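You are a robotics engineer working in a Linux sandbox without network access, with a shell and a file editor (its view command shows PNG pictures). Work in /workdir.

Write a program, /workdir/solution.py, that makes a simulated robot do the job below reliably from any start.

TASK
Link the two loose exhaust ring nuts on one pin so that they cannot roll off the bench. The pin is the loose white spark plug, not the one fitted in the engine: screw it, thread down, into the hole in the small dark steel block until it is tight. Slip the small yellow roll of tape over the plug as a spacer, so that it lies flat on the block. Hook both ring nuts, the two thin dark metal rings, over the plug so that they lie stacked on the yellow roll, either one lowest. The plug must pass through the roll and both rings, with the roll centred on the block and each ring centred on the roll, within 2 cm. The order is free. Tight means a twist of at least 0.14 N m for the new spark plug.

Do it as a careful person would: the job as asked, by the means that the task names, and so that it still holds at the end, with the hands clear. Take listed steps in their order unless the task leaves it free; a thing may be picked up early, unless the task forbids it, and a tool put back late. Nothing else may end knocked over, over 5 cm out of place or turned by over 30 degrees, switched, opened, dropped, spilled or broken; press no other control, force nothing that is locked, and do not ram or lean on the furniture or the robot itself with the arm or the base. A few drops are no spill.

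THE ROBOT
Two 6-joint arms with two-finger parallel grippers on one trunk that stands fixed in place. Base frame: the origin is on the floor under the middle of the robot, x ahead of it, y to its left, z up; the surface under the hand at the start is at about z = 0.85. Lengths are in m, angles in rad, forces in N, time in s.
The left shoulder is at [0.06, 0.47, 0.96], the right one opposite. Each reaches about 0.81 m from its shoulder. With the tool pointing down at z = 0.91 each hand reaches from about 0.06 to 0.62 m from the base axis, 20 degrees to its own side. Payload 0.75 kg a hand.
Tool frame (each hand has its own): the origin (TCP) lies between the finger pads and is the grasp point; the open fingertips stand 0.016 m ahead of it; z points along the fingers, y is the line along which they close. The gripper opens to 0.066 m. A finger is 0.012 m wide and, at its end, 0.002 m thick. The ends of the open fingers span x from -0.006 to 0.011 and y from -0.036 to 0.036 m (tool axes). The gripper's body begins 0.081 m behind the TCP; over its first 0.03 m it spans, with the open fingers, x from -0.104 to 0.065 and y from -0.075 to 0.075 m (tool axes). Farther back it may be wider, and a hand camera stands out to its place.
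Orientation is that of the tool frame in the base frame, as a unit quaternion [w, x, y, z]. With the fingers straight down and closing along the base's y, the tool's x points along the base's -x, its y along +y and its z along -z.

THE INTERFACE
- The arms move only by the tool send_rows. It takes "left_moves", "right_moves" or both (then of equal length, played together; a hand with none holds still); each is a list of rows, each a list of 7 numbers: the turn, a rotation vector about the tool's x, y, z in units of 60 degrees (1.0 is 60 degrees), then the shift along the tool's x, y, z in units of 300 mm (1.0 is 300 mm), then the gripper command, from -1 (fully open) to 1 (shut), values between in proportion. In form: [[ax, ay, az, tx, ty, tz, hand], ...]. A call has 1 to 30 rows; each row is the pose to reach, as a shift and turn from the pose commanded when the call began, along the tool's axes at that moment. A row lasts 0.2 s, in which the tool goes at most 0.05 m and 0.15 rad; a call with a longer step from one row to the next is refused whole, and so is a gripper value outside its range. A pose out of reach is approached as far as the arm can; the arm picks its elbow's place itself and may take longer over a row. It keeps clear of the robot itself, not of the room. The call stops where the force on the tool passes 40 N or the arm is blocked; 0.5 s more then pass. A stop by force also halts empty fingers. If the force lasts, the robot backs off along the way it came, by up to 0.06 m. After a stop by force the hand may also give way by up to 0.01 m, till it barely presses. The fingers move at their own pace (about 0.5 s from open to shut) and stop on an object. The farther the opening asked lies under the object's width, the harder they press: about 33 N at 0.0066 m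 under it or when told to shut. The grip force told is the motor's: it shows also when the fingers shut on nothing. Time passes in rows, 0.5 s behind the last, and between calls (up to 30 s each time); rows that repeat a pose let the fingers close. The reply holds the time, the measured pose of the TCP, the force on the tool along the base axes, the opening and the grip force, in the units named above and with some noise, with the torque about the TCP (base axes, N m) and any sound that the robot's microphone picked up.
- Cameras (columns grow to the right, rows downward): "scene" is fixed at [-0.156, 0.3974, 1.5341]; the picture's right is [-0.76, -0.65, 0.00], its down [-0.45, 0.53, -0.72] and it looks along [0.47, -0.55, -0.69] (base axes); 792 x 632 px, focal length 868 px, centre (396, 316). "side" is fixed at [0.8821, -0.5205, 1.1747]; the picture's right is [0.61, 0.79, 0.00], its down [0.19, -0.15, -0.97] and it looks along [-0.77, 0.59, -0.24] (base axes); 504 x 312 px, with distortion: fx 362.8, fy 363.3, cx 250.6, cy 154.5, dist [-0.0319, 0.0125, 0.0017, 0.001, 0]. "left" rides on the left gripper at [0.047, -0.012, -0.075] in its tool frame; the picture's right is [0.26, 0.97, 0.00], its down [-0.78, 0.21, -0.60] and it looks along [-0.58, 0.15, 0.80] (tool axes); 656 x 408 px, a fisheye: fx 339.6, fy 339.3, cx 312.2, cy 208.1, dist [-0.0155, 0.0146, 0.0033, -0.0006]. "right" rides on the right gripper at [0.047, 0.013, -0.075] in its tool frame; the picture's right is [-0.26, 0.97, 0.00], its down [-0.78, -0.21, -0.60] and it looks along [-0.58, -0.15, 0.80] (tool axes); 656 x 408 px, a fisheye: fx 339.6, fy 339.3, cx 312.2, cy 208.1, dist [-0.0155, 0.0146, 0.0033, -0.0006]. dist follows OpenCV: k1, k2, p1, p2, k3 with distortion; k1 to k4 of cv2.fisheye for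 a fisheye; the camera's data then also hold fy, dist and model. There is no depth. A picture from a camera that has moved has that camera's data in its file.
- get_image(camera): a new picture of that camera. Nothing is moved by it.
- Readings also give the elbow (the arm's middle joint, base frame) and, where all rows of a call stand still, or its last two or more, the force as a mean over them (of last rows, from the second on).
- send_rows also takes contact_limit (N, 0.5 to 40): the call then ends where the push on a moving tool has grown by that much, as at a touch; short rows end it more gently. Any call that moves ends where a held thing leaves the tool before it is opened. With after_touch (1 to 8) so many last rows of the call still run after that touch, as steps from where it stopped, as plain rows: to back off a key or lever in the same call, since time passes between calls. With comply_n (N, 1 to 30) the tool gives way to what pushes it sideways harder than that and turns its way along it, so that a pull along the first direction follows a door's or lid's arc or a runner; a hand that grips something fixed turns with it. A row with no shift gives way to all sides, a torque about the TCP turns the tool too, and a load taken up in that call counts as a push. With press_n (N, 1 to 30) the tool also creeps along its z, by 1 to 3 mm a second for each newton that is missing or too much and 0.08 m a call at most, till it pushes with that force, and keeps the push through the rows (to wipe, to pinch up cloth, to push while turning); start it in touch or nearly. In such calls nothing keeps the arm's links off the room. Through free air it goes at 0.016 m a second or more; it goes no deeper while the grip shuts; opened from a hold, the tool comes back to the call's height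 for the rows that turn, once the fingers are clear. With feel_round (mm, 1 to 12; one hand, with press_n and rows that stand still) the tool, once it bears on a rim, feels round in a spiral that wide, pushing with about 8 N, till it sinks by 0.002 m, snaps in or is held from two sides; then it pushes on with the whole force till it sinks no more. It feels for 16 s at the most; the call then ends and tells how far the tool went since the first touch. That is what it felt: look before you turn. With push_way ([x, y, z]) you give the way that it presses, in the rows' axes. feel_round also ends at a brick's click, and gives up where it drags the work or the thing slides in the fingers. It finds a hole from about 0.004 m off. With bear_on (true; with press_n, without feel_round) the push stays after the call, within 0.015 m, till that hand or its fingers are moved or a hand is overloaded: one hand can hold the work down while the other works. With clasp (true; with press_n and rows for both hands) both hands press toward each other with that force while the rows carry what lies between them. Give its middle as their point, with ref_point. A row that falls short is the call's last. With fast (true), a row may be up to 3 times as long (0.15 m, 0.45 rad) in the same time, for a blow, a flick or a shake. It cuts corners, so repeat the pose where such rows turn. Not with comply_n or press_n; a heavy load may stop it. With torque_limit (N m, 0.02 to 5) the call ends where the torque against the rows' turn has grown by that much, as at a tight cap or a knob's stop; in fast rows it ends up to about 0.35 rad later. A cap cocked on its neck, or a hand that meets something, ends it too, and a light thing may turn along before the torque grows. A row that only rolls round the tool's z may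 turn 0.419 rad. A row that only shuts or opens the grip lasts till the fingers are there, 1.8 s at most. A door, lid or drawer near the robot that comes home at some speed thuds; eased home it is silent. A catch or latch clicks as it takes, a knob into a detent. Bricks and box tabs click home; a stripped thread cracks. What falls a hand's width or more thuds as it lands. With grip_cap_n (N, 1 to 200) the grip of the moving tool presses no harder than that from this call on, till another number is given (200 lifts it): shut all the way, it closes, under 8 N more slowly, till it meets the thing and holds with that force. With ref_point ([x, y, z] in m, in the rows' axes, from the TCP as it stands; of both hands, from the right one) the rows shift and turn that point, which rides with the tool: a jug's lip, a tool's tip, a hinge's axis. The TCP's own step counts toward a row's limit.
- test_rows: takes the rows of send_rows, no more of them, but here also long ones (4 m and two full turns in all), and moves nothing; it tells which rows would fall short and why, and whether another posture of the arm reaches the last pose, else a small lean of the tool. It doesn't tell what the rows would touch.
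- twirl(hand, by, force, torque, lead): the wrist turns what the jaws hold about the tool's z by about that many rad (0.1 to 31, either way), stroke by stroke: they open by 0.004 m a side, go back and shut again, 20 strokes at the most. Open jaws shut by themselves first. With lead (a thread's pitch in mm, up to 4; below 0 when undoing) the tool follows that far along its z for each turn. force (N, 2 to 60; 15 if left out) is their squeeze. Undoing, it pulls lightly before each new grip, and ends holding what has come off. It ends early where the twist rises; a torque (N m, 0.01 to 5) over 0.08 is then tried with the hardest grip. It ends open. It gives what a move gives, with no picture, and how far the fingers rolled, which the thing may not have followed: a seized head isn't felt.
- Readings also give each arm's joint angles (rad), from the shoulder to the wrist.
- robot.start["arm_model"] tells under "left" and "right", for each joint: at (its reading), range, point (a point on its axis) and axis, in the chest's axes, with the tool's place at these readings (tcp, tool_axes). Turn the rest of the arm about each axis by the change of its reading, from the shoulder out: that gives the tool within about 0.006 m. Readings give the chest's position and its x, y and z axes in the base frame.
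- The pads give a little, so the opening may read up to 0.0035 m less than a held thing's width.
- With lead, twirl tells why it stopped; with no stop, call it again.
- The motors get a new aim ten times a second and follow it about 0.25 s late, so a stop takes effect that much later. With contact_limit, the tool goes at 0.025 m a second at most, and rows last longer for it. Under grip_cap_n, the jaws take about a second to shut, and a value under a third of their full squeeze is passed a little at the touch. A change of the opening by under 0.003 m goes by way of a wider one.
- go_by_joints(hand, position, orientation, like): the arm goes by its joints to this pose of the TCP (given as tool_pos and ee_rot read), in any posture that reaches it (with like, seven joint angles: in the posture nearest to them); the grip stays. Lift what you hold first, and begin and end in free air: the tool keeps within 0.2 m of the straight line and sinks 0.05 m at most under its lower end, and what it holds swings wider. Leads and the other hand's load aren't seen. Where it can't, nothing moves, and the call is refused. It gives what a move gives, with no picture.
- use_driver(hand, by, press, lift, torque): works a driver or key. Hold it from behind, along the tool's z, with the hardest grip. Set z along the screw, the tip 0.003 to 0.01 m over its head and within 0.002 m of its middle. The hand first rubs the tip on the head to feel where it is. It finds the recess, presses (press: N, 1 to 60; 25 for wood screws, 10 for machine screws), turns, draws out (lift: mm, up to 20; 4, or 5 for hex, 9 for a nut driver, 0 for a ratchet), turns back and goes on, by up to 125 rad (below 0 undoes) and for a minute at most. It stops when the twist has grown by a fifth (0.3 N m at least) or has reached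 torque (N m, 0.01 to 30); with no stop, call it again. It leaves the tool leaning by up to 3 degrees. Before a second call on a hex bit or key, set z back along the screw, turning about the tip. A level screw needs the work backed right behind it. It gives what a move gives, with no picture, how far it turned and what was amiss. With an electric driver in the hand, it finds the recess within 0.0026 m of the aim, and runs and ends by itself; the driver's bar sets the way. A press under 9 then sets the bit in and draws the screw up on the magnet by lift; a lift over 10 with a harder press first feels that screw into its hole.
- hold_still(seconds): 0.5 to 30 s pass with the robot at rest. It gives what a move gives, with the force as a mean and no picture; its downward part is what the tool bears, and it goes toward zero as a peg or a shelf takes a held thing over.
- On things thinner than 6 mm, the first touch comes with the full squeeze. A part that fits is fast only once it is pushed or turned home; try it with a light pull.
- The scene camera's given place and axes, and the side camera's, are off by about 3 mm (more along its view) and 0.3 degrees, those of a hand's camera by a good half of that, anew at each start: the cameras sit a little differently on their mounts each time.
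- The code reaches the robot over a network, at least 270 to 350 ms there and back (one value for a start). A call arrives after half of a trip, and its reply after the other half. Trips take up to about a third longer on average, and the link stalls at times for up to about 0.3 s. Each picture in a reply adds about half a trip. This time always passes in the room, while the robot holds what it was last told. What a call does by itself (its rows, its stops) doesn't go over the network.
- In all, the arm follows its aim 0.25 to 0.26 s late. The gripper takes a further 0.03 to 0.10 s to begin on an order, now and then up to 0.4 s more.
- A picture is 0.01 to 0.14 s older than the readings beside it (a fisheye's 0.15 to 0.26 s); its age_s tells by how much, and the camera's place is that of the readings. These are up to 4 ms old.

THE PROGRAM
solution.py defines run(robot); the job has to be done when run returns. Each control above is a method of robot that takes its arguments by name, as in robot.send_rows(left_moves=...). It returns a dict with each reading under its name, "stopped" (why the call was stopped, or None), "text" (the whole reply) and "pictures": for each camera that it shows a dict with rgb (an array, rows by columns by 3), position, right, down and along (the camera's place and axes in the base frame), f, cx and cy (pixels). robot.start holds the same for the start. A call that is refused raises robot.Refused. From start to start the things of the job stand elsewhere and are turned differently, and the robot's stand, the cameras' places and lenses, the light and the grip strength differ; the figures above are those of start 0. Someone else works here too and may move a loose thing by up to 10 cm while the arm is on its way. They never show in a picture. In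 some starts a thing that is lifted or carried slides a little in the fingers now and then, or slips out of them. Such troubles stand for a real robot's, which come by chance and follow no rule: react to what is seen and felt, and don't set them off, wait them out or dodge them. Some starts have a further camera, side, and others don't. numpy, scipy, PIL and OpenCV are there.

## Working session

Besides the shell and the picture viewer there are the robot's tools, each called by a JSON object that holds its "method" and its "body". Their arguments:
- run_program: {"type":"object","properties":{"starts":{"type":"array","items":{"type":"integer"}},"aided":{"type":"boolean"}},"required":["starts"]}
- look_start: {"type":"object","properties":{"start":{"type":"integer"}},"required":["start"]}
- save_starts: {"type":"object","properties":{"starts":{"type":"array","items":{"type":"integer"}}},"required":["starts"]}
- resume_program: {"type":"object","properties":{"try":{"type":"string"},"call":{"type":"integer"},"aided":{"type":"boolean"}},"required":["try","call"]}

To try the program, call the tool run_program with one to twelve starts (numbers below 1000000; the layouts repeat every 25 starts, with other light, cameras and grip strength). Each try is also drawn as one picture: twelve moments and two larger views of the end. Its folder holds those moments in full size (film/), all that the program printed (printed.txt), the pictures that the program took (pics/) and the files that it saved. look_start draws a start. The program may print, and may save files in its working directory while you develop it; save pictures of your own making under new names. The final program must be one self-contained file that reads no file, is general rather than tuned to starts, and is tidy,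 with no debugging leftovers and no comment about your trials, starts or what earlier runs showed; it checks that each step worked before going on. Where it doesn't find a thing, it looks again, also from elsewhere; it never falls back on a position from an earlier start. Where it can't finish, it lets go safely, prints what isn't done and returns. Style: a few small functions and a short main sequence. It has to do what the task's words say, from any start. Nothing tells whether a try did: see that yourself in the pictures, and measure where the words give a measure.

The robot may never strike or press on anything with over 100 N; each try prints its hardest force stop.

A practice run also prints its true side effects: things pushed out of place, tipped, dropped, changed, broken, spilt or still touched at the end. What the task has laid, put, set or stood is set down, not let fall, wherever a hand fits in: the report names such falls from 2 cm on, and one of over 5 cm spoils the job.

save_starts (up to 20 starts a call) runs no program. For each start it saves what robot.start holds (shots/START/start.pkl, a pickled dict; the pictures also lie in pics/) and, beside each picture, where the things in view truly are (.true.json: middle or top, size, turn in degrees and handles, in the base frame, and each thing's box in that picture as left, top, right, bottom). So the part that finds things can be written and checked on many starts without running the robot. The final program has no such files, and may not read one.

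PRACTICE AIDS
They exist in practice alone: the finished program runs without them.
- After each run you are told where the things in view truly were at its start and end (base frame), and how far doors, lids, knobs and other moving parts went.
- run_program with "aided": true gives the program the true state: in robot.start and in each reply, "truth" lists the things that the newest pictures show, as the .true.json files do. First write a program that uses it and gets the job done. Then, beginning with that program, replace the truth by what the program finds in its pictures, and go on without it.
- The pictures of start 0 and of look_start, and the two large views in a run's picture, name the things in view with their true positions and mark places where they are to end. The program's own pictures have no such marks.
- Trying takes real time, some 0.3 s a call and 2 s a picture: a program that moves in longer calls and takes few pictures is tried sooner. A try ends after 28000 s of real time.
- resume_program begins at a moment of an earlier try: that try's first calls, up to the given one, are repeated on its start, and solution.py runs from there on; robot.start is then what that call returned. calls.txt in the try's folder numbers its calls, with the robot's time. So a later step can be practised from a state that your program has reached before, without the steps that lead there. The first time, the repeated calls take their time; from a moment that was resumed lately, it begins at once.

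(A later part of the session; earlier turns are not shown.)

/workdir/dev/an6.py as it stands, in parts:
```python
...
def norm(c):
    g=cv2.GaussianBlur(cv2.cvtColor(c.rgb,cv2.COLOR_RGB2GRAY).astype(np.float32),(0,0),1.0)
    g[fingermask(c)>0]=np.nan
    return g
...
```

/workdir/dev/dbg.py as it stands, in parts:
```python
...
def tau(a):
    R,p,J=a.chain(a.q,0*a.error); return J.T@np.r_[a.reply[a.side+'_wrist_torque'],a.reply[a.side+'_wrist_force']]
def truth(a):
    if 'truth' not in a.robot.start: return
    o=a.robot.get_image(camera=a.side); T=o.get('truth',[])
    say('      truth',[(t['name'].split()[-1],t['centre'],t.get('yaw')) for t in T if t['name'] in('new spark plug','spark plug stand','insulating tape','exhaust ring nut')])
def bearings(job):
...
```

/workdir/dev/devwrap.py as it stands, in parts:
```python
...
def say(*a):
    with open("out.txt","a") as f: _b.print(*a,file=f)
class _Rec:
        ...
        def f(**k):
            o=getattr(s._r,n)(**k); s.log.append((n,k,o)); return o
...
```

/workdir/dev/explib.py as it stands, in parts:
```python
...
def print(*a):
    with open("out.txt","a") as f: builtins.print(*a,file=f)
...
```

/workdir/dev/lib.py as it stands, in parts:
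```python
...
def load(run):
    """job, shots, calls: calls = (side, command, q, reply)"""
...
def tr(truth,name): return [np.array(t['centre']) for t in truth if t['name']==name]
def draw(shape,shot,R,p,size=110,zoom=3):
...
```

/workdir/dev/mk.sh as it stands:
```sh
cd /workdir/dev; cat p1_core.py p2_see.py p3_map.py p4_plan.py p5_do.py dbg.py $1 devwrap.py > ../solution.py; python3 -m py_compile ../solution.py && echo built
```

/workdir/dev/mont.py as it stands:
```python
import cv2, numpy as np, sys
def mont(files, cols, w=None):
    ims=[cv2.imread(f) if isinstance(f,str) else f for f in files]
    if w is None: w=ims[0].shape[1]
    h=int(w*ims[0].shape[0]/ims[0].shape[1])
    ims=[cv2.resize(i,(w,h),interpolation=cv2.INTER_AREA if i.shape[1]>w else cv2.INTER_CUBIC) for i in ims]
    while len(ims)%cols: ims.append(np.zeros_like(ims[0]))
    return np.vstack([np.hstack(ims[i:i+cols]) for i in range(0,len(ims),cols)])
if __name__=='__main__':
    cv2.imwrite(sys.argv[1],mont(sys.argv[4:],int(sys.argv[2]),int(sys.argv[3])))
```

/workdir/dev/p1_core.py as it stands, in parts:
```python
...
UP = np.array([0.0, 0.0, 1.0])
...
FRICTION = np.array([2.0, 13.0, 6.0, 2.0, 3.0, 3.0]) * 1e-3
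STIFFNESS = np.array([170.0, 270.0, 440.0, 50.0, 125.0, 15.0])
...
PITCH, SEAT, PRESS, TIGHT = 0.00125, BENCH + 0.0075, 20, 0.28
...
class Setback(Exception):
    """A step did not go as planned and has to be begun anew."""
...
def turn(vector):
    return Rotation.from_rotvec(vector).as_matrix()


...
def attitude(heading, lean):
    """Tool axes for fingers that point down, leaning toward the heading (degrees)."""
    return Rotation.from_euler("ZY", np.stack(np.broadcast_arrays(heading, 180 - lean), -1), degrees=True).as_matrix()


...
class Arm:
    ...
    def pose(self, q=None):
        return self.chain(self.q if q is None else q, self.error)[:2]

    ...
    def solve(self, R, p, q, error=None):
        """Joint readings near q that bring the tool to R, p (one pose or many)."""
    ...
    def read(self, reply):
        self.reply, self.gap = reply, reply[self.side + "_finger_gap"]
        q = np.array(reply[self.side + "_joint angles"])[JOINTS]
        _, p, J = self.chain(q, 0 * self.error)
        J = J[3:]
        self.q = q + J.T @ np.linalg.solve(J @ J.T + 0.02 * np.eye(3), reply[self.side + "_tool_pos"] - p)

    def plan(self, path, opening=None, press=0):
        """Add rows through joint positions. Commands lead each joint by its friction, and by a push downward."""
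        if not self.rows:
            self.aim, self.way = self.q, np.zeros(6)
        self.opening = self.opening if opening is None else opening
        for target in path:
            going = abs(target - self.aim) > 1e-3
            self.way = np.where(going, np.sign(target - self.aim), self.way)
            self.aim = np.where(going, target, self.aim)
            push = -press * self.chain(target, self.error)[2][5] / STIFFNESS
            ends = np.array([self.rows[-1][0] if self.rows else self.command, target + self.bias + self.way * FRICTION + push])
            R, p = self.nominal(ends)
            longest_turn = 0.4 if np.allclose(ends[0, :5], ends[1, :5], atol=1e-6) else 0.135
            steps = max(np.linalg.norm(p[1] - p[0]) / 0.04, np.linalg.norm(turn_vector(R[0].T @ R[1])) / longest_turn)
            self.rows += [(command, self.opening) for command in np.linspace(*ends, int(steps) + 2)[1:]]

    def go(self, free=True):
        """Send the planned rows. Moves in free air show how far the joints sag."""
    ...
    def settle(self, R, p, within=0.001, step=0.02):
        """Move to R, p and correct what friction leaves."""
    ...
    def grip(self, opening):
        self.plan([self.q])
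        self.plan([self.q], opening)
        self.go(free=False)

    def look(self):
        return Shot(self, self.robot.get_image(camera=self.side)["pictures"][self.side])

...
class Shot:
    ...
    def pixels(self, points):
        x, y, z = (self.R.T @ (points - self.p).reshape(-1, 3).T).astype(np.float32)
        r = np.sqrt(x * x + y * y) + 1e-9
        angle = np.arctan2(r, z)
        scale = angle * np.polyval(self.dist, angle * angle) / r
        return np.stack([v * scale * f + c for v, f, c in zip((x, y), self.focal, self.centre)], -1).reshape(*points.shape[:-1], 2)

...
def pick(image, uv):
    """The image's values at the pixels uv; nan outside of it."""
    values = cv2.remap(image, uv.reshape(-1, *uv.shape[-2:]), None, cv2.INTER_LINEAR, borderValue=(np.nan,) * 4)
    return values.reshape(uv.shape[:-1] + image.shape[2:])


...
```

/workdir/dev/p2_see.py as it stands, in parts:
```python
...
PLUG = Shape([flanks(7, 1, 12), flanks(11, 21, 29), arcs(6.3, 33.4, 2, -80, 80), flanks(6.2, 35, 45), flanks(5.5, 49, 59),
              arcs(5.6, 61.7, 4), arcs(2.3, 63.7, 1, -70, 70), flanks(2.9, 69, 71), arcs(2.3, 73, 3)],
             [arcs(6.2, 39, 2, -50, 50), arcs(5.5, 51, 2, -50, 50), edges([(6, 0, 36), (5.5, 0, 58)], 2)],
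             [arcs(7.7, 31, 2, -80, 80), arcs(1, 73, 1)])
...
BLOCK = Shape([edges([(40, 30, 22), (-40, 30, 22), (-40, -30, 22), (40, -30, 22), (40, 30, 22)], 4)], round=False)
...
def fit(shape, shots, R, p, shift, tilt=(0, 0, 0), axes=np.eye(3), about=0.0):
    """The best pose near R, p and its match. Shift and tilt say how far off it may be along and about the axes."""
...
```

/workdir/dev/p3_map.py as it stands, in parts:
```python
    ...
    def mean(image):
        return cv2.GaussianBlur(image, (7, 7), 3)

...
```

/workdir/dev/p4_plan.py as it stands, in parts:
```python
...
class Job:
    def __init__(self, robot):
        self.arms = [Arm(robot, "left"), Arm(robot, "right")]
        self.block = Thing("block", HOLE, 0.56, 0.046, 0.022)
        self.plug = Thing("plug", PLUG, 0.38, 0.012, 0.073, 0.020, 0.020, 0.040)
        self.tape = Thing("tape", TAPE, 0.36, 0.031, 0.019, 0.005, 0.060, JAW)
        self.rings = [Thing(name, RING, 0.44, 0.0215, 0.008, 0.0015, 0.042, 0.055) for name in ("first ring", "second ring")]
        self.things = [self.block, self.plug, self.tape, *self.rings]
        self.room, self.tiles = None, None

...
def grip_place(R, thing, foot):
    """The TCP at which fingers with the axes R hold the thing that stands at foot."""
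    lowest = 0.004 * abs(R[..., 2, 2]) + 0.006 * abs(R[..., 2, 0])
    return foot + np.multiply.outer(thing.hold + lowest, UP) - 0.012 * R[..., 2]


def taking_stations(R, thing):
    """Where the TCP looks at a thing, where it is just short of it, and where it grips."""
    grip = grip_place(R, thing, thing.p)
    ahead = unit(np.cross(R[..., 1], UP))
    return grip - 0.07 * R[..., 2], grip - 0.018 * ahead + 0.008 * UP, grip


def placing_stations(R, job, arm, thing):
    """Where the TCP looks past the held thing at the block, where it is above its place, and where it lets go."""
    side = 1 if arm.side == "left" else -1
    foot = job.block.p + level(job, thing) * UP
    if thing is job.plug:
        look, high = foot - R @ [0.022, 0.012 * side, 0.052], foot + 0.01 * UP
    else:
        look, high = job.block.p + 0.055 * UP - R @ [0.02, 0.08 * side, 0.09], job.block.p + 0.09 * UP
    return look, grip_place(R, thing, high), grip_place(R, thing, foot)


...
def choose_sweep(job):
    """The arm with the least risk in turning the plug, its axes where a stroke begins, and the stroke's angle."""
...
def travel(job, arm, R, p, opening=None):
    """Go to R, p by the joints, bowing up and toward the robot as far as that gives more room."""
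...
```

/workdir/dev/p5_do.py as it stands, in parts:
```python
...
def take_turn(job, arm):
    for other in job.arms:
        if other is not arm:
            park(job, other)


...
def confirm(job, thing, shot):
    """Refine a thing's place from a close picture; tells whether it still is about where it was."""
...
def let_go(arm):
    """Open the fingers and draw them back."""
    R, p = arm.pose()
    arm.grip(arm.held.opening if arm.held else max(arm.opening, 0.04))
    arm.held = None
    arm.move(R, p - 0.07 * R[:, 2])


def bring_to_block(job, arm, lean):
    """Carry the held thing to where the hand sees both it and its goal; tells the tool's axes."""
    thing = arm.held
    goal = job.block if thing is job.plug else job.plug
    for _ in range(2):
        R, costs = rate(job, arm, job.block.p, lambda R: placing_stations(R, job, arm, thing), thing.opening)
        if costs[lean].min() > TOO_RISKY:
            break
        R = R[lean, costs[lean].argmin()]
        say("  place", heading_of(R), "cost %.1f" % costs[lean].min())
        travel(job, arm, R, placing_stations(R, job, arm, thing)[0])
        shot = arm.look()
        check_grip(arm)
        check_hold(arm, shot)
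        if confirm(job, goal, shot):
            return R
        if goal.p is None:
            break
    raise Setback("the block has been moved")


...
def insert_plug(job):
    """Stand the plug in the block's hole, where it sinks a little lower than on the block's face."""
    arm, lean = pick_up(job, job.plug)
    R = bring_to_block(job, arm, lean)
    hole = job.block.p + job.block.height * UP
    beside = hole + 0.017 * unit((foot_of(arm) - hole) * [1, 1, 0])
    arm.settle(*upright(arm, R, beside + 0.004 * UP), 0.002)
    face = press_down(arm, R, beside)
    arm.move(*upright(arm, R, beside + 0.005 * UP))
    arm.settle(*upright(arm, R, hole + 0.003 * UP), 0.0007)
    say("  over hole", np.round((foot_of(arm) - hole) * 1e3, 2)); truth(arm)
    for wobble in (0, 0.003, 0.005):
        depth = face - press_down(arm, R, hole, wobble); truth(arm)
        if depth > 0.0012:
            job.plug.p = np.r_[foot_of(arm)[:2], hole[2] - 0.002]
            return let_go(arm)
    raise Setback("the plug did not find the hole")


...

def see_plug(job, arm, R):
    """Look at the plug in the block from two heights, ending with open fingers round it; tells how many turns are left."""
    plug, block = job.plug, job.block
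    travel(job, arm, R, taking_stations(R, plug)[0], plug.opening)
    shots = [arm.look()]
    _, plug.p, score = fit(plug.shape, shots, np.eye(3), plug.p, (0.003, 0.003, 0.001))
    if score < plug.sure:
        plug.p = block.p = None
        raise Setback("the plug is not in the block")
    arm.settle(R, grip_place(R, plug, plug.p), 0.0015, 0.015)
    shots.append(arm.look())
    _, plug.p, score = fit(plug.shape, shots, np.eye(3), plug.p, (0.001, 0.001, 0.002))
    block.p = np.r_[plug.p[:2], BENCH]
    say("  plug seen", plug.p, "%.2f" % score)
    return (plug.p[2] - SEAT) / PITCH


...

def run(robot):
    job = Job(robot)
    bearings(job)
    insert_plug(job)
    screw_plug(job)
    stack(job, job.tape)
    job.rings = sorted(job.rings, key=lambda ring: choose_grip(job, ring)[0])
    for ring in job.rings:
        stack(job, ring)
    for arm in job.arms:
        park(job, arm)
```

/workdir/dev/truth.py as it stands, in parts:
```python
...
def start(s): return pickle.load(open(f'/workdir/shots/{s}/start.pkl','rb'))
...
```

View /workdir/dev/m1.png

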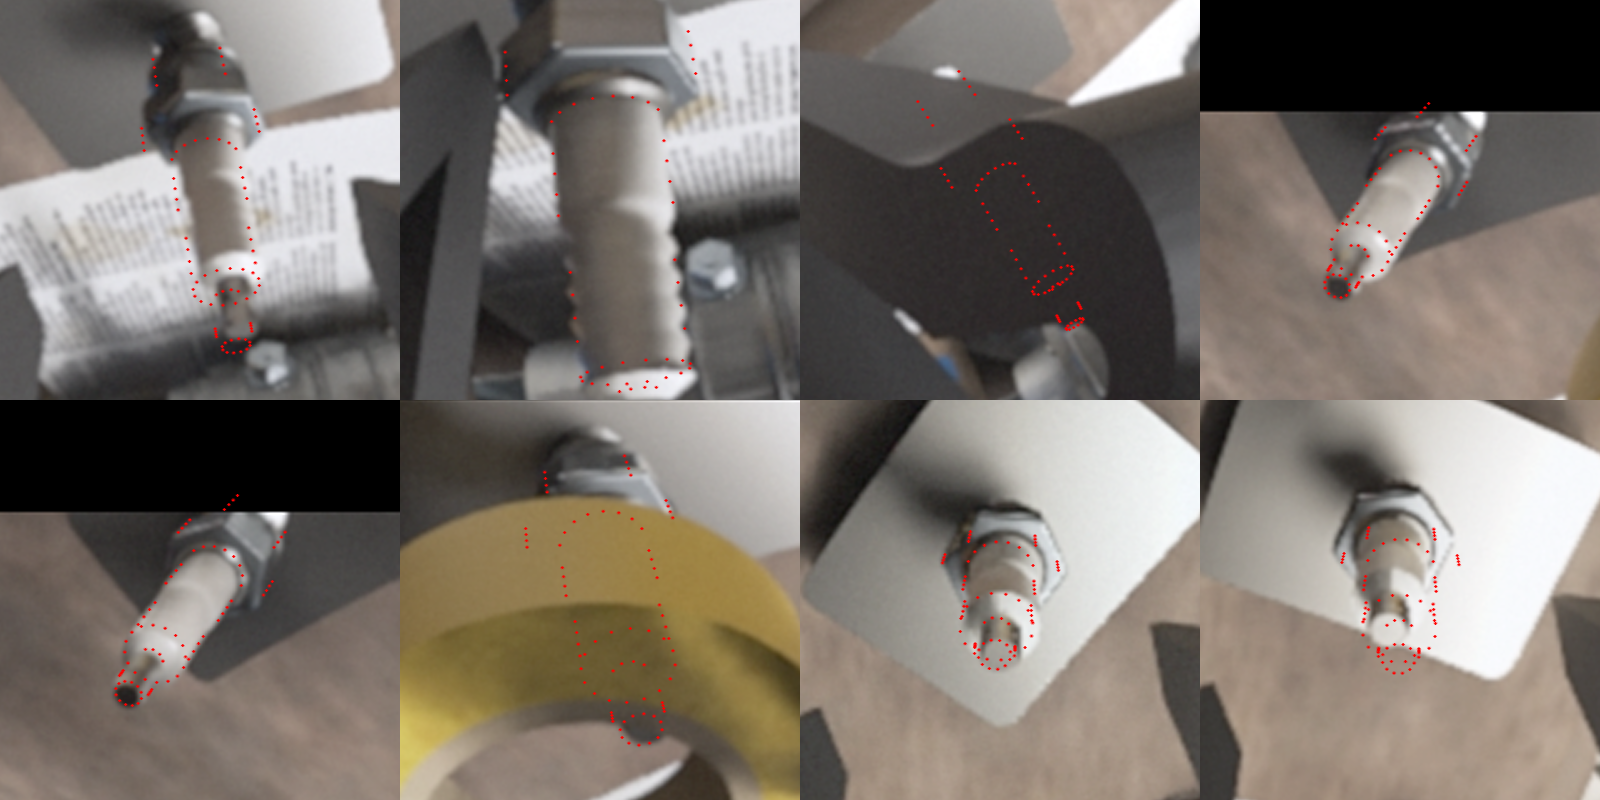

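```bash
cd /workdir/dev && cat > an32.py <<'E'
exec(open('lib.py').read())
ims=[]
for run in ('016_start0','016_start3','016_start12'):
    job,shots,calls=load(run)
    off=job.block.p-(tr(job.log[0][2]['truth'],'spark plug stand')[0]-[0,0,0.011])
    for s in shots:
        B=[t for t in s.truth if t['name']=='spark plug stand']
        if B and np.linalg.norm(s.p-B[0]['centre'])<0.26:
            p=np.array(B[0]['centre'])-[0,0,0.011]+off; yaw=B[0]['yaw']
            t=time.time()
            R,p1,sc=max((fit(BLOCK,[s],turn(np.radians(a)*UP),p+[0.002,-0.002,0],(0.003,0.003,0),(0,0,0.15)) for a in range(0,180,20)),key=lambda f:f[2])
            false=fit(BLOCK,[s],R,p+[0.025,-0.02,0],(0.003,0.003,0),(0,0,0.15))[2]
            print(run,s.call,s.t,np.round((p1-p)*1e3,1),'dyaw %.1f'%((np.degrees(np.arctan2(R[1,0],R[0,0]))-yaw+90)%180-90),'%.2f'%sc,'false %.2f'%false,np.round(s.p-p,3),'%.1fs'%(time.time()-t))
            ims.append(draw(BLOCK,s,R,p1,320,1.0))
cv2.imwrite('m1.png',mont(ims[:25],5))
E
python3 an32.py
```

```text
016_start0 12 21.1 [ 0.9 -0.5  0. ] dyaw -0.6 0.28 false 0.11 [-0.064 -0.025  0.138] 0.1s
016_start0 26 38.1 [ 0.5 -0.5  0. ] dyaw 0.4 0.29 false 0.18 [-0.061 -0.037  0.119] 0.1s
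016_start0 28 40.2 [ 0.5 -0.8  0. ] dyaw 0.3 0.27 false 0.18 [-0.062 -0.036  0.116] 0.1s
016_start0 30 46.9 [ 0.1 -0.1  0. ] dyaw -0.3 0.27 false 0.17 [-0.063 -0.036  0.115] 0.1s
016_start0 34 54.2 [0.  0.4 0. ] dyaw -0.5 0.57 false 0.11 [-0.012 -0.118  0.161] 0.1s
016_start0 41 62.9 [-0.3  0.1  0. ] dyaw -0.8 0.46 false 0.17 [-0.019 -0.082  0.099] 0.1s
016_start0 43 68.0 [ 1.9 -1.5  0. ] dyaw -1.2 0.31 false 0.15 [-0.076 -0.03   0.102] 0.1s
016_start0 49 103.6 [  9.3 -11.9   0. ] dyaw -89.7 0.34 false 0.27 [-0.05  -0.013  0.108] 0.1s
016_start0 53 111.3 [-6.7 12.   0. ] dyaw 88.7 0.35 false 0.20 [-0.05  -0.192  0.146] 0.1s
016_start0 62 126.2 [ 1.  -1.7  0. ] dyaw -0.3 0.40 false 0.16 [-0.09  -0.029  0.207] 0.1s
016_start0 64 130.5 [-0. -1.  0.] dyaw 1.2 0.45 false 0.20 [-0.098 -0.008  0.202] 0.1s
016_start0 68 135.5 [ 0.4 -0.2  0. ] dyaw 1.6 0.29 false 0.11 [-0.023 -0.059  0.161] 0.1s
016_start3 3 7.1 [ 2.4 -3.3  0. ] dyaw 0.7 0.33 false 0.29 [-0.056 -0.142  0.172] 0.1s
016_start3 10 19.3 [1. 1. 0.] dyaw 1.3 0.22 false 0.10 [-0.047 -0.018  0.146] 0.1s
016_start3 22 34.3 [ 0.2 -0.   0. ] dyaw -0.1 0.23 false 0.17 [-0.048 -0.036  0.13 ] 0.1s
016_start3 24 36.8 [-0.  -1.1  0. ] dyaw 2.9 0.22 false 0.14 [-0.048 -0.036  0.124] 0.1s
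016_start3 28 44.2 [-0.1 -0.9  0. ] dyaw 1.1 0.52 false 0.10 [-0.005 -0.046  0.204] 0.1s
016_start12 3 7.1 [ 3.6 -3.2  0. ] dyaw -3.5 0.30 false 0.05 [-0.046 -0.142  0.17 ] 0.1s
016_start12 10 19.1 [-0.2 -1.1  0. ] dyaw -2.7 0.36 false 0.22 [-0.043 -0.022  0.145] 0.1s
016_start12 20 31.5 [-0.2 -3.1  0. ] dyaw -0.3 0.40 false 0.11 [-0.041 -0.039  0.13 ] 0.1s
016_start12 22 33.9 [-0.1 -3.1  0. ] dyaw -0.1 0.38 false 0.13 [-0.041 -0.04   0.125] 0.1s
016_start12 24 40.7 [-0.3 -3.3  0. ] dyaw -0.5 0.37 false 0.13 [-0.042 -0.041  0.125] 0.1s
016_start12 26 47.6 [-0.5 -3.4  0. ] dyaw -0.2 0.39 false 0.14 [-0.041 -0.041  0.124] 0.1s
016_start12 30 55.2 [ 1.5 -0.2  0. ] dyaw 0.1 0.59 false 0.16 [ 0.009 -0.046  0.206] 0.1s
```

View /workdir/dev/m1.png

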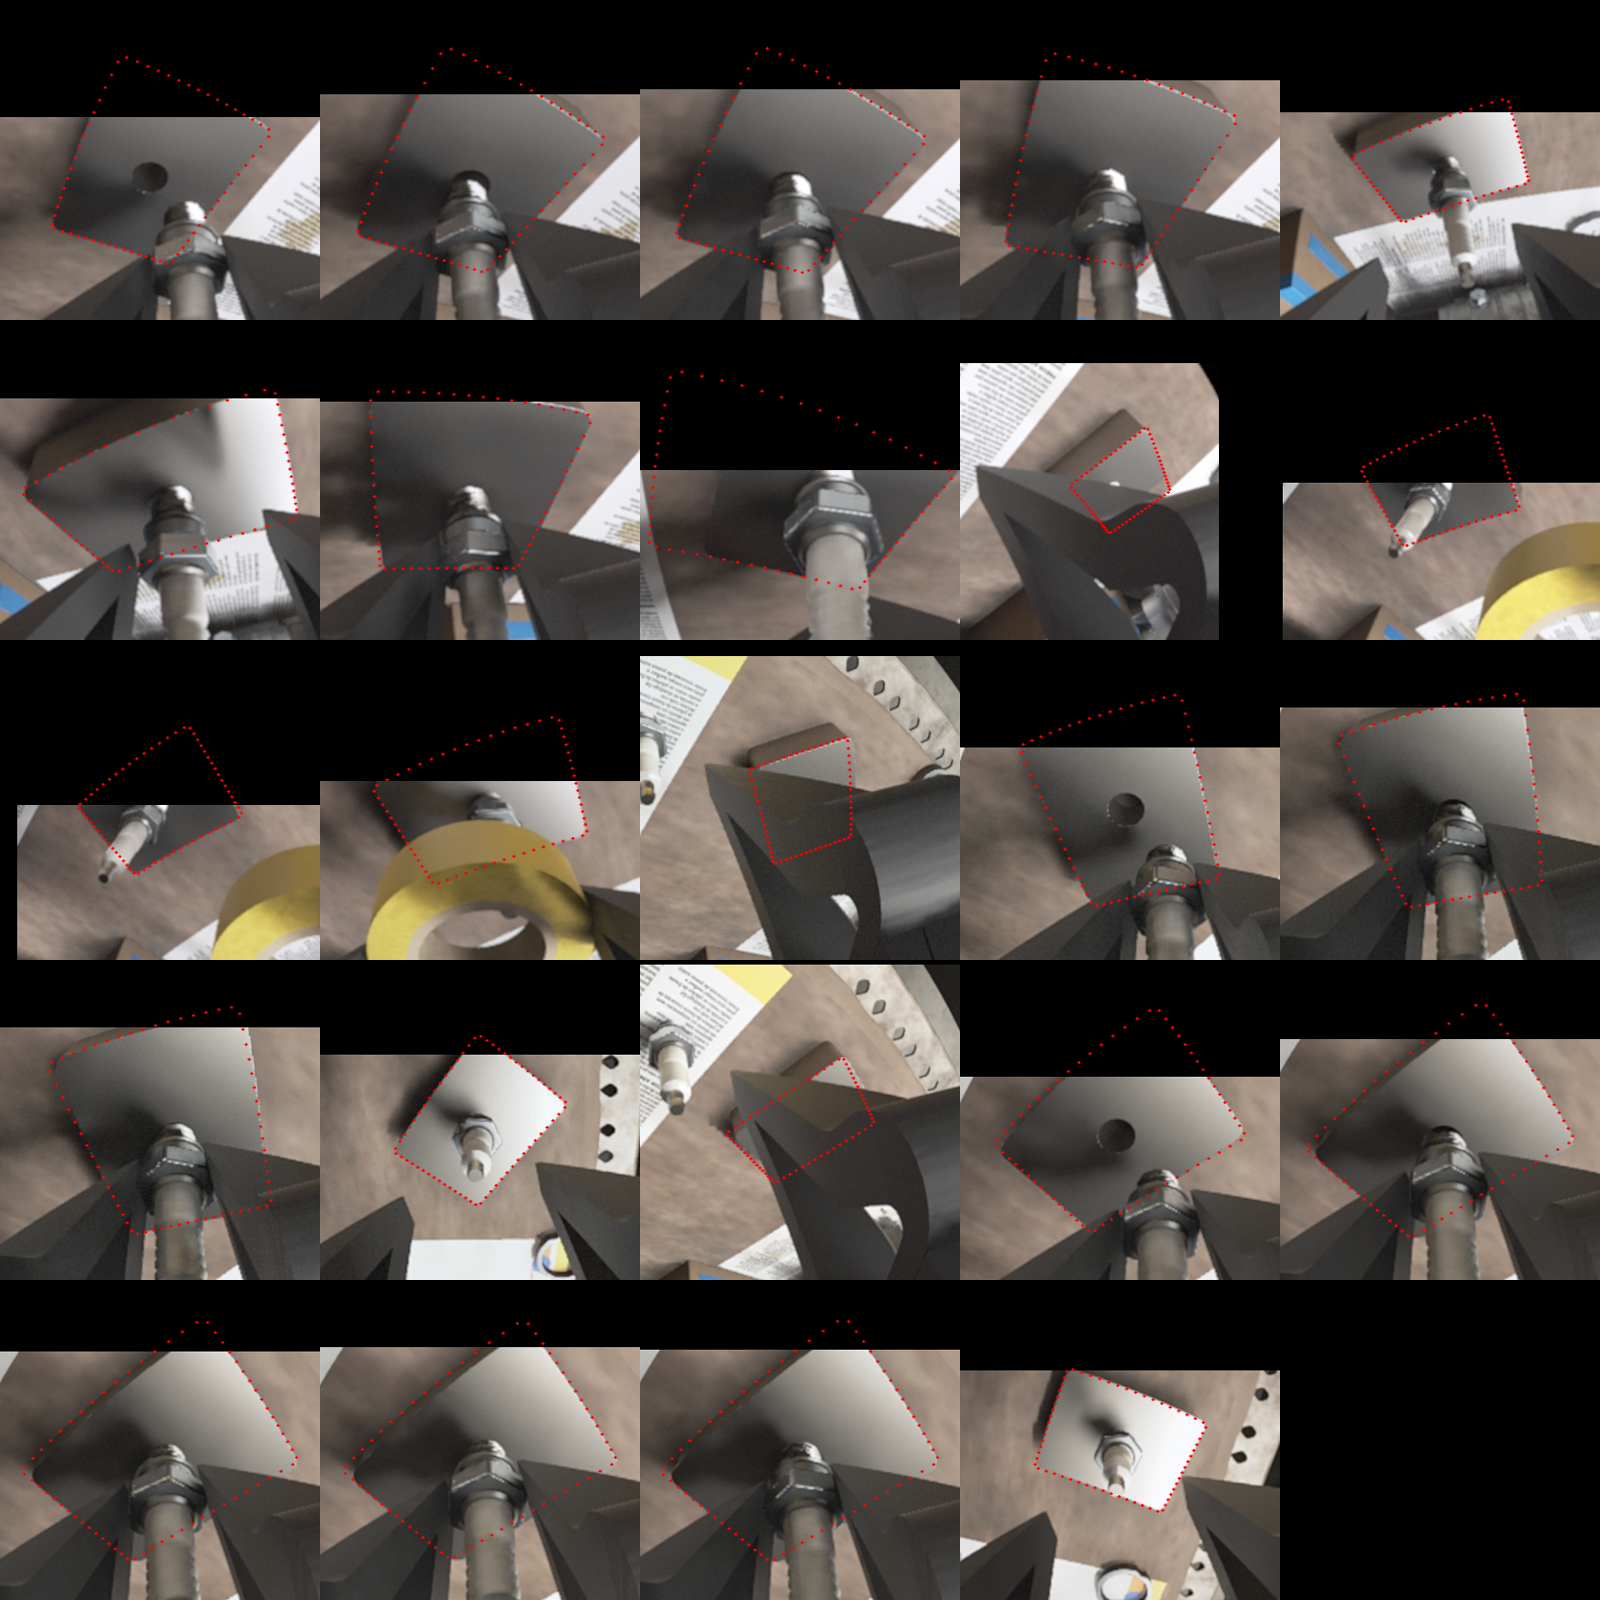

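```bash
cd /workdir/dev && cat > an33.py <<'E'
exec(open('lib.py').read())
job,shots,calls=load('016_start0')
s=[s for s in shots if s.call==62][0]; arm=s.arm; Rt,pt=arm.pose(s.q)
mask=np.isfinite(s.grey).astype(np.uint8)
ang=np.arange(24)*np.pi/12
res=[]
for x in (-0.04,-0.03,-0.02,-0.01,0,0.01,0.02,0.03):
  for y in (-0.1,-0.08,-0.06,-0.04,0,0.06,0.08,0.1,0.12):
    for z in (0.09,0.11,0.13):
        v=[]
        for lean in (0,20,45):
            R=attitude(0,lean); up=R.T@UP; ex=R.T@[1,0,0]; ey=R.T@[0,1,0]
            foot=0.012*np.array([0,0,1])-0.01*up
            tape=np.vstack([foot+0.031*(np.outer(np.cos(ang),ex)+np.outer(np.sin(ang),ey))+h*up for h in (0,0.019)])
            m=mask.copy(); cv2.fillPoly(m,[cv2.convexHull(s.pixels(pt+tape@Rt.T).astype(np.int32))],0)
            b=np.array([x,y,z])-0.055*up
            pts=np.vstack([b+0.022*up+0.04*(np.outer(np.cos(ang),ex)+np.outer(np.sin(ang),ey)),b+np.outer(np.linspace(0.022,0.08,12),up)])
            v.append(np.nan_to_num(pick(m.astype(np.float32),s.pixels(pt+pts@Rt.T)[None])).mean())
        res.append((min(v),x,y,z,np.round(v,2)))
for r in sorted(res,key=lambda r:-r[0]+r[3]*0.5)[:20]: print(r)
cv2.imwrite('m1.png',(s.rgb[...,::-1]*(0.5+0.5*mask[...,None])).astype(np.uint8))
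E
python3 an33.py; python3 -c "
import pickle
s=pickle.load(open('/workdir/shots/0/start.pkl','rb')); print(s['arm_model']['right']['range'],s['arm_model']['left']['range'])"
```

```text
(np.float32(1.0), 0.02, -0.1, 0.09, array([1., 1., 1.], dtype=float32))
(np.float32(0.96310765), 0.02, -0.1, 0.11, array([0.96, 1.  , 1.  ], dtype=float32))
(np.float32(0.9444444), 0.03, -0.1, 0.09, array([1.  , 1.  , 0.94], dtype=float32))
(np.float32(0.9444444), 0.03, -0.1, 0.11, array([1.  , 1.  , 0.94], dtype=float32))
(np.float32(0.9481337), 0.02, -0.1, 0.13, array([0.95, 1.  , 1.  ], dtype=float32))
(np.float32(0.9166667), 0.01, -0.1, 0.09, array([0.92, 1.  , 1.  ], dtype=float32))
(np.float32(0.8888889), 0.01, -0.1, 0.11, array([0.89, 0.96, 1.  ], dtype=float32))
(np.float32(0.8888889), 0.01, -0.1, 0.13, array([0.89, 0.94, 1.  ], dtype=float32))
(np.float32(0.8888889), 0.03, -0.1, 0.13, array([1.  , 0.94, 0.89], dtype=float32))
(np.float32(0.8767361), -0.03, 0.12, 0.13, array([0.88, 1.  , 0.97], dtype=float32))
(np.float32(0.8611111), -0.02, 0.1, 0.11, array([0.86, 0.89, 0.86], dtype=float32))
(np.float32(0.8611111), -0.02, 0.12, 0.11, array([0.92, 0.89, 0.86], dtype=float32))
(np.float32(0.8611111), 0.02, -0.08, 0.11, array([0.86, 0.92, 0.94], dtype=float32))
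(np.float32(0.8611111), 0.02, -0.08, 0.13, array([0.86, 0.92, 0.92], dtype=float32))
(np.float32(0.83637154), 0.02, -0.08, 0.09, array([0.84, 0.92, 0.97], dtype=float32))
(np.float32(0.8333333), 0.03, -0.08, 0.09, array([0.92, 0.86, 0.83], dtype=float32))
(np.float32(0.8532986), -0.03, 0.1, 0.13, array([0.85, 1.  , 0.96], dtype=float32))
(np.float32(0.8253581), 0, -0.1, 0.09, array([0.83, 0.9 , 1.  ], dtype=float32))
(np.float32(0.8333333), 0, -0.1, 0.11, array([0.83, 0.86, 1.  ], dtype=float32))
(np.float32(0.8333333), 0.03, -0.08, 0.11, array([0.86, 0.86, 0.83], dtype=float32))
[[-3.05433, 3.05433], [-1.81514, 1.22173], [0.0, 0.0], [0.03491, 3.10669], [-3.05433, 3.05433], [-1.8326, 2.19911], [-3.05433, 3.05433]] [[-3.05433, 3.05433], [-1.81514, 1.22173], [0.0, 0.0], [0.03491, 3.10669], [-3.05433, 3.05433], [-1.8326, 2.19911], [-3.05433, 3.05433]]
```

View /workdir/dev/m1.png

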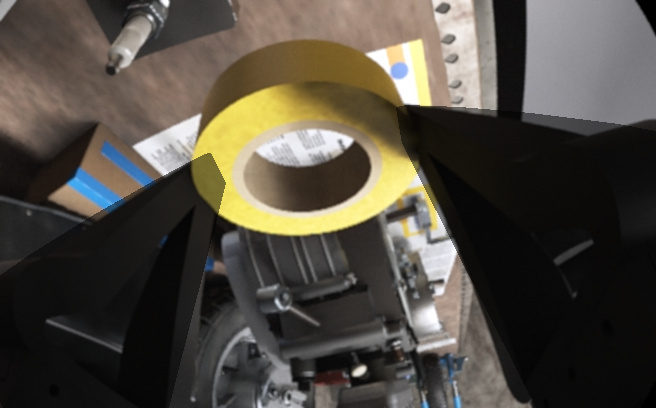

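```bash
cd /workdir/dev && cp p1_core.py p1_core.old && cp p2_see.py p2_see.old && cp p4_plan.py p4_plan.old && cp p5_do.py p5_do.old && python3 - <<'E'
import re
def sub(f,a,b):
    s=open(f).read(); assert s.count(a)==1,(f,a,s.count(a)); open(f,'w').write(s.replace(a,b))
sub('p1_core.py',"""            ends = np.array([self.rows[-1][0] if self.rows else self.command, target + self.bias + self.way * FRICTION + push])
""","""            lead = np.where(self.way == 0, np.sign(push), self.way) * FRICTION + push
            ends = np.array([self.rows[-1][0] if self.rows else self.command, target + self.bias + lead])
""")
sub('p4_plan.py',"0.08 * side, 0.09]","0.1 * side, 0.09]")
sub('p4_plan.py',"0.008, 0.0015, 0.042","0.008, 0.0025, 0.042")
sub('p4_plan.py',"0.073, 0.020, 0.020, 0.040","0.073, 0.022, 0.020, 0.040")
s=open('p5_do.py').read()
i=s.index('def see_plug'); j=s.index('def run(robot)')
s=s[:i]+'''def see_block(job, shot):
    block = job.block
    R, p, score = max((fit(BLOCK, [shot], turn(yaw * UP), block.p, (0.003, 0.003, 0), (0, 0, 0.15)) for yaw in np.arange(9) * np.pi / 9), key=lambda f: f[2])
    f = fit(PLUG, [shot], np.eye(3), np.r_[p[:2], job.plug.p[2]], (0.001, 0.001, 0.001))
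    say("  block seen", np.round((p - block.p) * 1e3, 1), "yaw %.0f" % np.degrees(np.arctan2(R[1, 0], R[0, 0])), "%.2f" % score, "plug", np.round((f[1] - np.r_[p[:2], job.plug.p[2]]) * 1e3, 1), "%.2f" % f[2])
    if score < 0.25:
        raise Setback("the block is not to be seen")
    block.p = p
    job.plug.p[:2] = p[:2]
    return True


def swing(job, arm, R, span):
    """Joint positions that turn the tool, from the axes R, clockwise about the plug by span."""
    axes = turn(-np.outer(np.linspace(0, span, 5 if abs(R[2, 0]) < 0.01 else round(span / 0.12)), UP)) @ R
    places = grip_place(axes, job.plug, job.plug.p)
    return arm.solve(axes, places, arm.solve(R, places[0], arm.at))


def stroke(job, arm, path, pieces):
    """Grip the plug and turn it along the path, pressing so that the block stays; tells the twist that it took."""
    arm.grip(0)
    gap, start = arm.gap, arm.pose()[1] - arm.pose(path[0])[1]
    path = path + arm.q - path[0]
    arm.plan(path[:1], press=PRESS)
    for piece in np.array_split(path[1:], pieces):
        if abs(arm.gap - job.plug.width) > 0.003:
            raise Setback("the fingers miss the plug's flats")
        arm.plan(piece, press=PRESS)
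        arm.go(free=False)
        twist = STIFFNESS[5] * (arm.command - arm.bias - arm.q)[5] / -arm.pose()[0][2, 2]
        say("   stroke t", arm.reply["t"], "z %.1f" % ((job.plug.p[2] - SEAT) * 1e3), "twist %.2f tau %.2f" % (twist, tau(arm)[5]), gap, arm.gap, np.round(start * 1e3, 1), np.round((arm.pose()[1] - arm.pose(piece[-1])[1]) * 1e3, 1), arm.reply[arm.side + "_wrist_force"])
        if twist > TIGHT:
            break
    arm.grip(0.034)
    return twist


def screw_plug(job):
    plug = job.plug
    arm, R, span = choose_sweep(job)
    take_turn(job, arm)
    travel(job, arm, R, taking_stations(R, plug)[0], plug.opening)
    see_block(job, arm.look())
    arm.settle(R, grip_place(R, plug, plug.p), step=0.015)
    for k in range(round(14 * 2 * np.pi / span)):
        pieces = 1 if plug.p[2] > SEAT + 1.3 * PITCH else round(span / np.radians(30))
        if stroke(job, arm, swing(job, arm, R, span), pieces) > TIGHT:
            break
        if k % 6 == 0: truth(arm)
        plug.p[2] = max(SEAT, plug.p[2] - PITCH * span / (2 * np.pi))
        path = swing(job, arm, R, span)
        arm.plan([*path[-2::-1], path[0]])
        arm.go()
    truth(arm)
    plug.p[2] = SEAT
    let_go(arm)
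    see_block(job, arm.look())


'''+s[j:]
s=s.replace("if confirm(job, goal, shot):","if confirm(job, goal, shot) if thing is job.plug else see_block(job, shot):")
s=s.replace("""            return let_go(arm)
""","""            job.block.p[:2] = job.plug.p[:2]
            return let_go(arm)
""")
open('p5_do.py','w').write(s)
sub('dbg.py',"in('new spark plug','spark plug stand','insulating tape','exhaust ring nut')])","in('new spark plug','spark plug stand')+(('insulating tape','exhaust ring nut') if a.held and a.held.name!='plug' else ())])")
E
sh mk.sh
```

```text
built
```

{"method": "run_program", "body": {"starts": [3,0], "aided": true}}

```text
start 3: the program ran to its end; ended at 508 s after 231 calls; force stops 0; side effects: none; picture: runs/018_start3/film.png
truly, at the start (base frame, m): spark plug stand middle [0.335, -0.14, 0.861], turned 48.0 degrees; insulating tape middle [0.527, -0.27, 0.86], turned 101.0 degrees; exhaust ring nut middle [0.279, -0.037, 0.854], turned -70.0 degrees; exhaust ring nut middle [0.316, 0.04, 0.855], turned 142.0 degrees; old spark plug middle [0.423, 0.436, 0.969], turned -84.0 degrees; new spark plug middle [0.34, -0.25, 0.887], turned -90.0 degrees; air box cover middle [0.397, 0.188, 1.079], turned -91.0 degrees; rusty footrest bar middle [0.382, 0.427, 0.859], turned -90.0 degrees; flywheel middle [0.341, 0.269, 0.924], turned to 0.4 degrees (shut 0.0, open 360.0); black air filter middle [0.396, 0.187, 1.068], turned -91.0 degrees; sale page middle [0.424, -0.365, 0.85], its own corners [[0.276, -0.218, 0.85], [0.272, -0.507, 0.854], [0.571, -0.513, 0.85], [0.576, -0.223, 0.85]], 100% lying open; headline page middle [0.463, 0.396, 0.85], its own corners [[0.303, 0.568, 0.852], [0.258, 0.282,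 0.85], [0.623, 0.224, 0.85], [0.668, 0.51, 0.854]], 100% lying open; moped engine middle [0.425, 0.22, 0.953], turned -90.0 degrees; brake arm middle [0.562, 0.244, 1.033], turned to -0.0 degrees (shut 0.0, open 25.0); drive sprocket middle [0.339, 0.157, 0.929], turned to 0.0 degrees (shut 0.0, open 360.0); front wheel middle [0.622, 0.294, 1.029], turned -90.0 degrees
truly, at the end (base frame, m): spark plug stand middle [0.334, -0.141, 0.861], turned 46.0 degrees; insulating tape middle [0.336, -0.141, 0.881], turned 118.0 degrees; exhaust ring nut middle [0.333, -0.142, 0.895], turned -23.0 degrees; exhaust ring nut middle [0.328, -0.147, 0.904], turned 169.0 degrees; air box cover middle [0.397, 0.188, 1.079], turned -91.0 degrees; black air filter middle [0.396, 0.187, 1.068], turned -91.0 degrees; flywheel middle [0.341, 0.269, 0.924], turned to 0.4 degrees (shut 0.0, open 360.0); old spark plug middle [0.423, 0.436, 0.969], turned -84.0 degrees; sale page middle [0.424, -0.365, 0.85], its own corners [[0.276, -0.218, 0.85], [0.272, -0.508, 0.854], [0.571, -0.513, 0.85], [0.576, -0.223, 0.85]], 100% lying open; drive sprocket middle [0.339, 0.157, 0.929], turned to 0.0 degrees (shut 0.0, open 360.0); new spark plug middle [0.334, -0.141, 0.894], turned -59.0 degrees; moped engine middle [0.425, 0.22, 0.953], turned -90.0 degrees; rusty footrest bar middle [0.382, 0.427, 0.859], turned -90.0 degrees; gear lever middle [0.316, 0.175, 0.865], turned to -0.0 degrees (shut 0.0, open 24.0); oil filler cap middle [0.456, 0.128, 1.029], turned -90.0 degrees; advert page middle [0.387, 0.19, 0.85], its own corners [[0.246, 0.308, 0.85], [0.239, 0.083, 0.853], [0.528, 0.073, 0.85], [0.536, 0.297, 0.85]], 100% lying open
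truly, parts that move: flywheel turns from 0 (shut) to 360 (open) degrees: 0.4 at the start, 0.4 to 0.4 on the way, 0.4 at the end; brake arm turns from 0 (shut) to 25 (open) degrees: -0 at the start, -0 to -0 on the way, -0 at the end; drive sprocket turns from 0 (shut) to 360 (open) degrees: 0 at the start, 0 to 0 on the way, 0 at the end; gear lever turns from 0 (shut) to 24 (open) degrees: -0 at the start, -0 to -0 on the way, -0 at the end; yellow latch turns from 0 (shut) to 80 (open) degrees: -0 at the start, -0 to -0 on the way, -0 at the end; left red clip turns from 0 (shut) to 80 (open) degrees: -0 at the start, -0 to -0 on the way, -0 at the end; right red clip turns from 0 (shut) to 80 (open) degrees: -0 at the start, -0 to -0 on the way, -0 at the end; tool box lid turns from 0 (shut) to 100 (open) degrees: -0 at the start, -0 to -0 on the way, -0 at the end

start 0: the program ran to its end; ended at 503 s after 269 calls; force stops 0; side effects: none; picture: runs/018_start0/film.png
truly, at the start (base frame, m): spark plug stand middle [0.428, -0.013, 0.861], turned 177.0 degrees; insulating tape middle [0.445, -0.203, 0.86], turned -161.0 degrees; exhaust ring nut middle [0.328, 0.097, 0.855], turned 167.0 degrees; exhaust ring nut middle [0.316, 0.14, 0.855], turned 142.0 degrees; oil filler cap middle [0.456, 0.228, 1.029], turned -90.0 degrees; air box cover middle [0.397, 0.288, 1.079], turned -91.0 degrees; black air filter middle [0.396, 0.287, 1.068], turned -91.0 degrees; new spark plug middle [0.34, -0.15, 0.887], turned -90.0 degrees; drive sprocket middle [0.339, 0.257, 0.929], turned to 0.0 degrees (shut 0.0, open 360.0); yellow-edged page middle [0.407, 0.189, 0.85], its own corners [[0.29, 0.341, 0.85], [0.274, 0.051, 0.85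], [0.523, 0.037, 0.85], [0.54, 0.327, 0.85]], 100% lying open; gear lever middle [0.316, 0.275, 0.865], turned to -0.0 degrees (shut 0.0, open 24.0); moped engine middle [0.425, 0.32, 0.953], turned -90.0 degrees; sale page middle [0.424, -0.265, 0.85], its own corners [[0.276, -0.118, 0.85], [0.272, -0.407, 0.854], [0.571, -0.413, 0.85], [0.576, -0.123, 0.85]], 100% lying open; advert page middle [0.387, 0.29, 0.85], its own corners [[0.246, 0.408, 0.85], [0.239, 0.183, 0.853], [0.528, 0.173, 0.85], [0.536, 0.397, 0.85]], 100% lying open; flywheel middle [0.341, 0.369, 0.924], turned to 0.4 degrees (shut 0.0, open 360.0); black saddle middle [0.607, 0.054, 0.986], turned -90.0 degrees
truly, at the end (base frame, m): spark plug stand middle [0.427, -0.015, 0.861], turned 176.0 degrees; insulating tape middle [0.425, -0.018, 0.881], turned -117.0 degrees; exhaust ring nut middle [0.419, -0.008, 0.897], turned 145.0 degrees; exhaust ring nut middle [0.418, -0.008, 0.906], turned 141.0 degrees; air box cover middle [0.397, 0.288, 1.079], turned -91.0 degrees; black air filter middle [0.396, 0.287, 1.068], turned -91.0 degrees; flywheel middle [0.341, 0.369, 0.924], turned to 0.4 degrees (shut 0.0, open 360.0); drive sprocket middle [0.339, 0.257, 0.929], turned to 0.0 degrees (shut 0.0, open 360.0); gear lever middle [0.316, 0.275, 0.865], turned to -0.0 degrees (shut 0.0, open 24.0); moped engine middle [0.425, 0.32, 0.953], turned -90.0 degrees; oil filler cap middle [0.456, 0.228, 1.029], turned -90.0 degrees; sale page middle [0.424, -0.265, 0.85], its own corners [[0.275, -0.119, 0.85], [0.273, -0.409, 0.854], [0.573, -0.412, 0.85], [0.575, -0.122, 0.85]], 100% lying open; advert page middle [0.387, 0.29, 0.85], its own corners [[0.246, 0.408, 0.85], [0.239, 0.183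, 0.853], [0.528, 0.173, 0.85], [0.536, 0.397, 0.85]], 100% lying open; rusty footrest bar middle [0.382, 0.527, 0.859], turned -90.0 degrees; brake arm middle [0.562, 0.343, 1.033], turned to -0.0 degrees (shut 0.0, open 25.0); yellow-edged page middle [0.407, 0.189, 0.85], its own corners [[0.29, 0.341, 0.85], [0.274, 0.052, 0.85], [0.523, 0.037, 0.85], [0.54, 0.327, 0.85]], 100% lying open
truly, parts that move: drive sprocket turns from 0 (shut) to 360 (open) degrees: 0 at the start, 0 to 0 on the way, 0 at the end; gear lever turns from 0 (shut) to 24 (open) degrees: -0 at the start, -0 to -0 on the way, -0 at the end; flywheel turns from 0 (shut) to 360 (open) degrees: 0.4 at the start, 0.4 to 0.4 on the way, 0.4 at the end; brake arm turns from 0 (shut) to 25 (open) degrees: -0 at the start, -0 to -0 on the way, -0 at the end; yellow latch turns from 0 (shut) to 80 (open) degrees: -0 at the start, -0 to -0 on the way, -0 at the end; left red clip turns from 0 (shut) to 80 (open) degrees: -0 at the start, -0 to -0 on the way, -0 at the end; right red clip turns from 0 (shut) to 80 (open) degrees: -0 at the start, -0 to -0 on the way, -0 at the end; tool box lid turns from 0 (shut) to 100 (open) degrees: -0 at the start, -0 to -0 on the way, -0 at the end
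```

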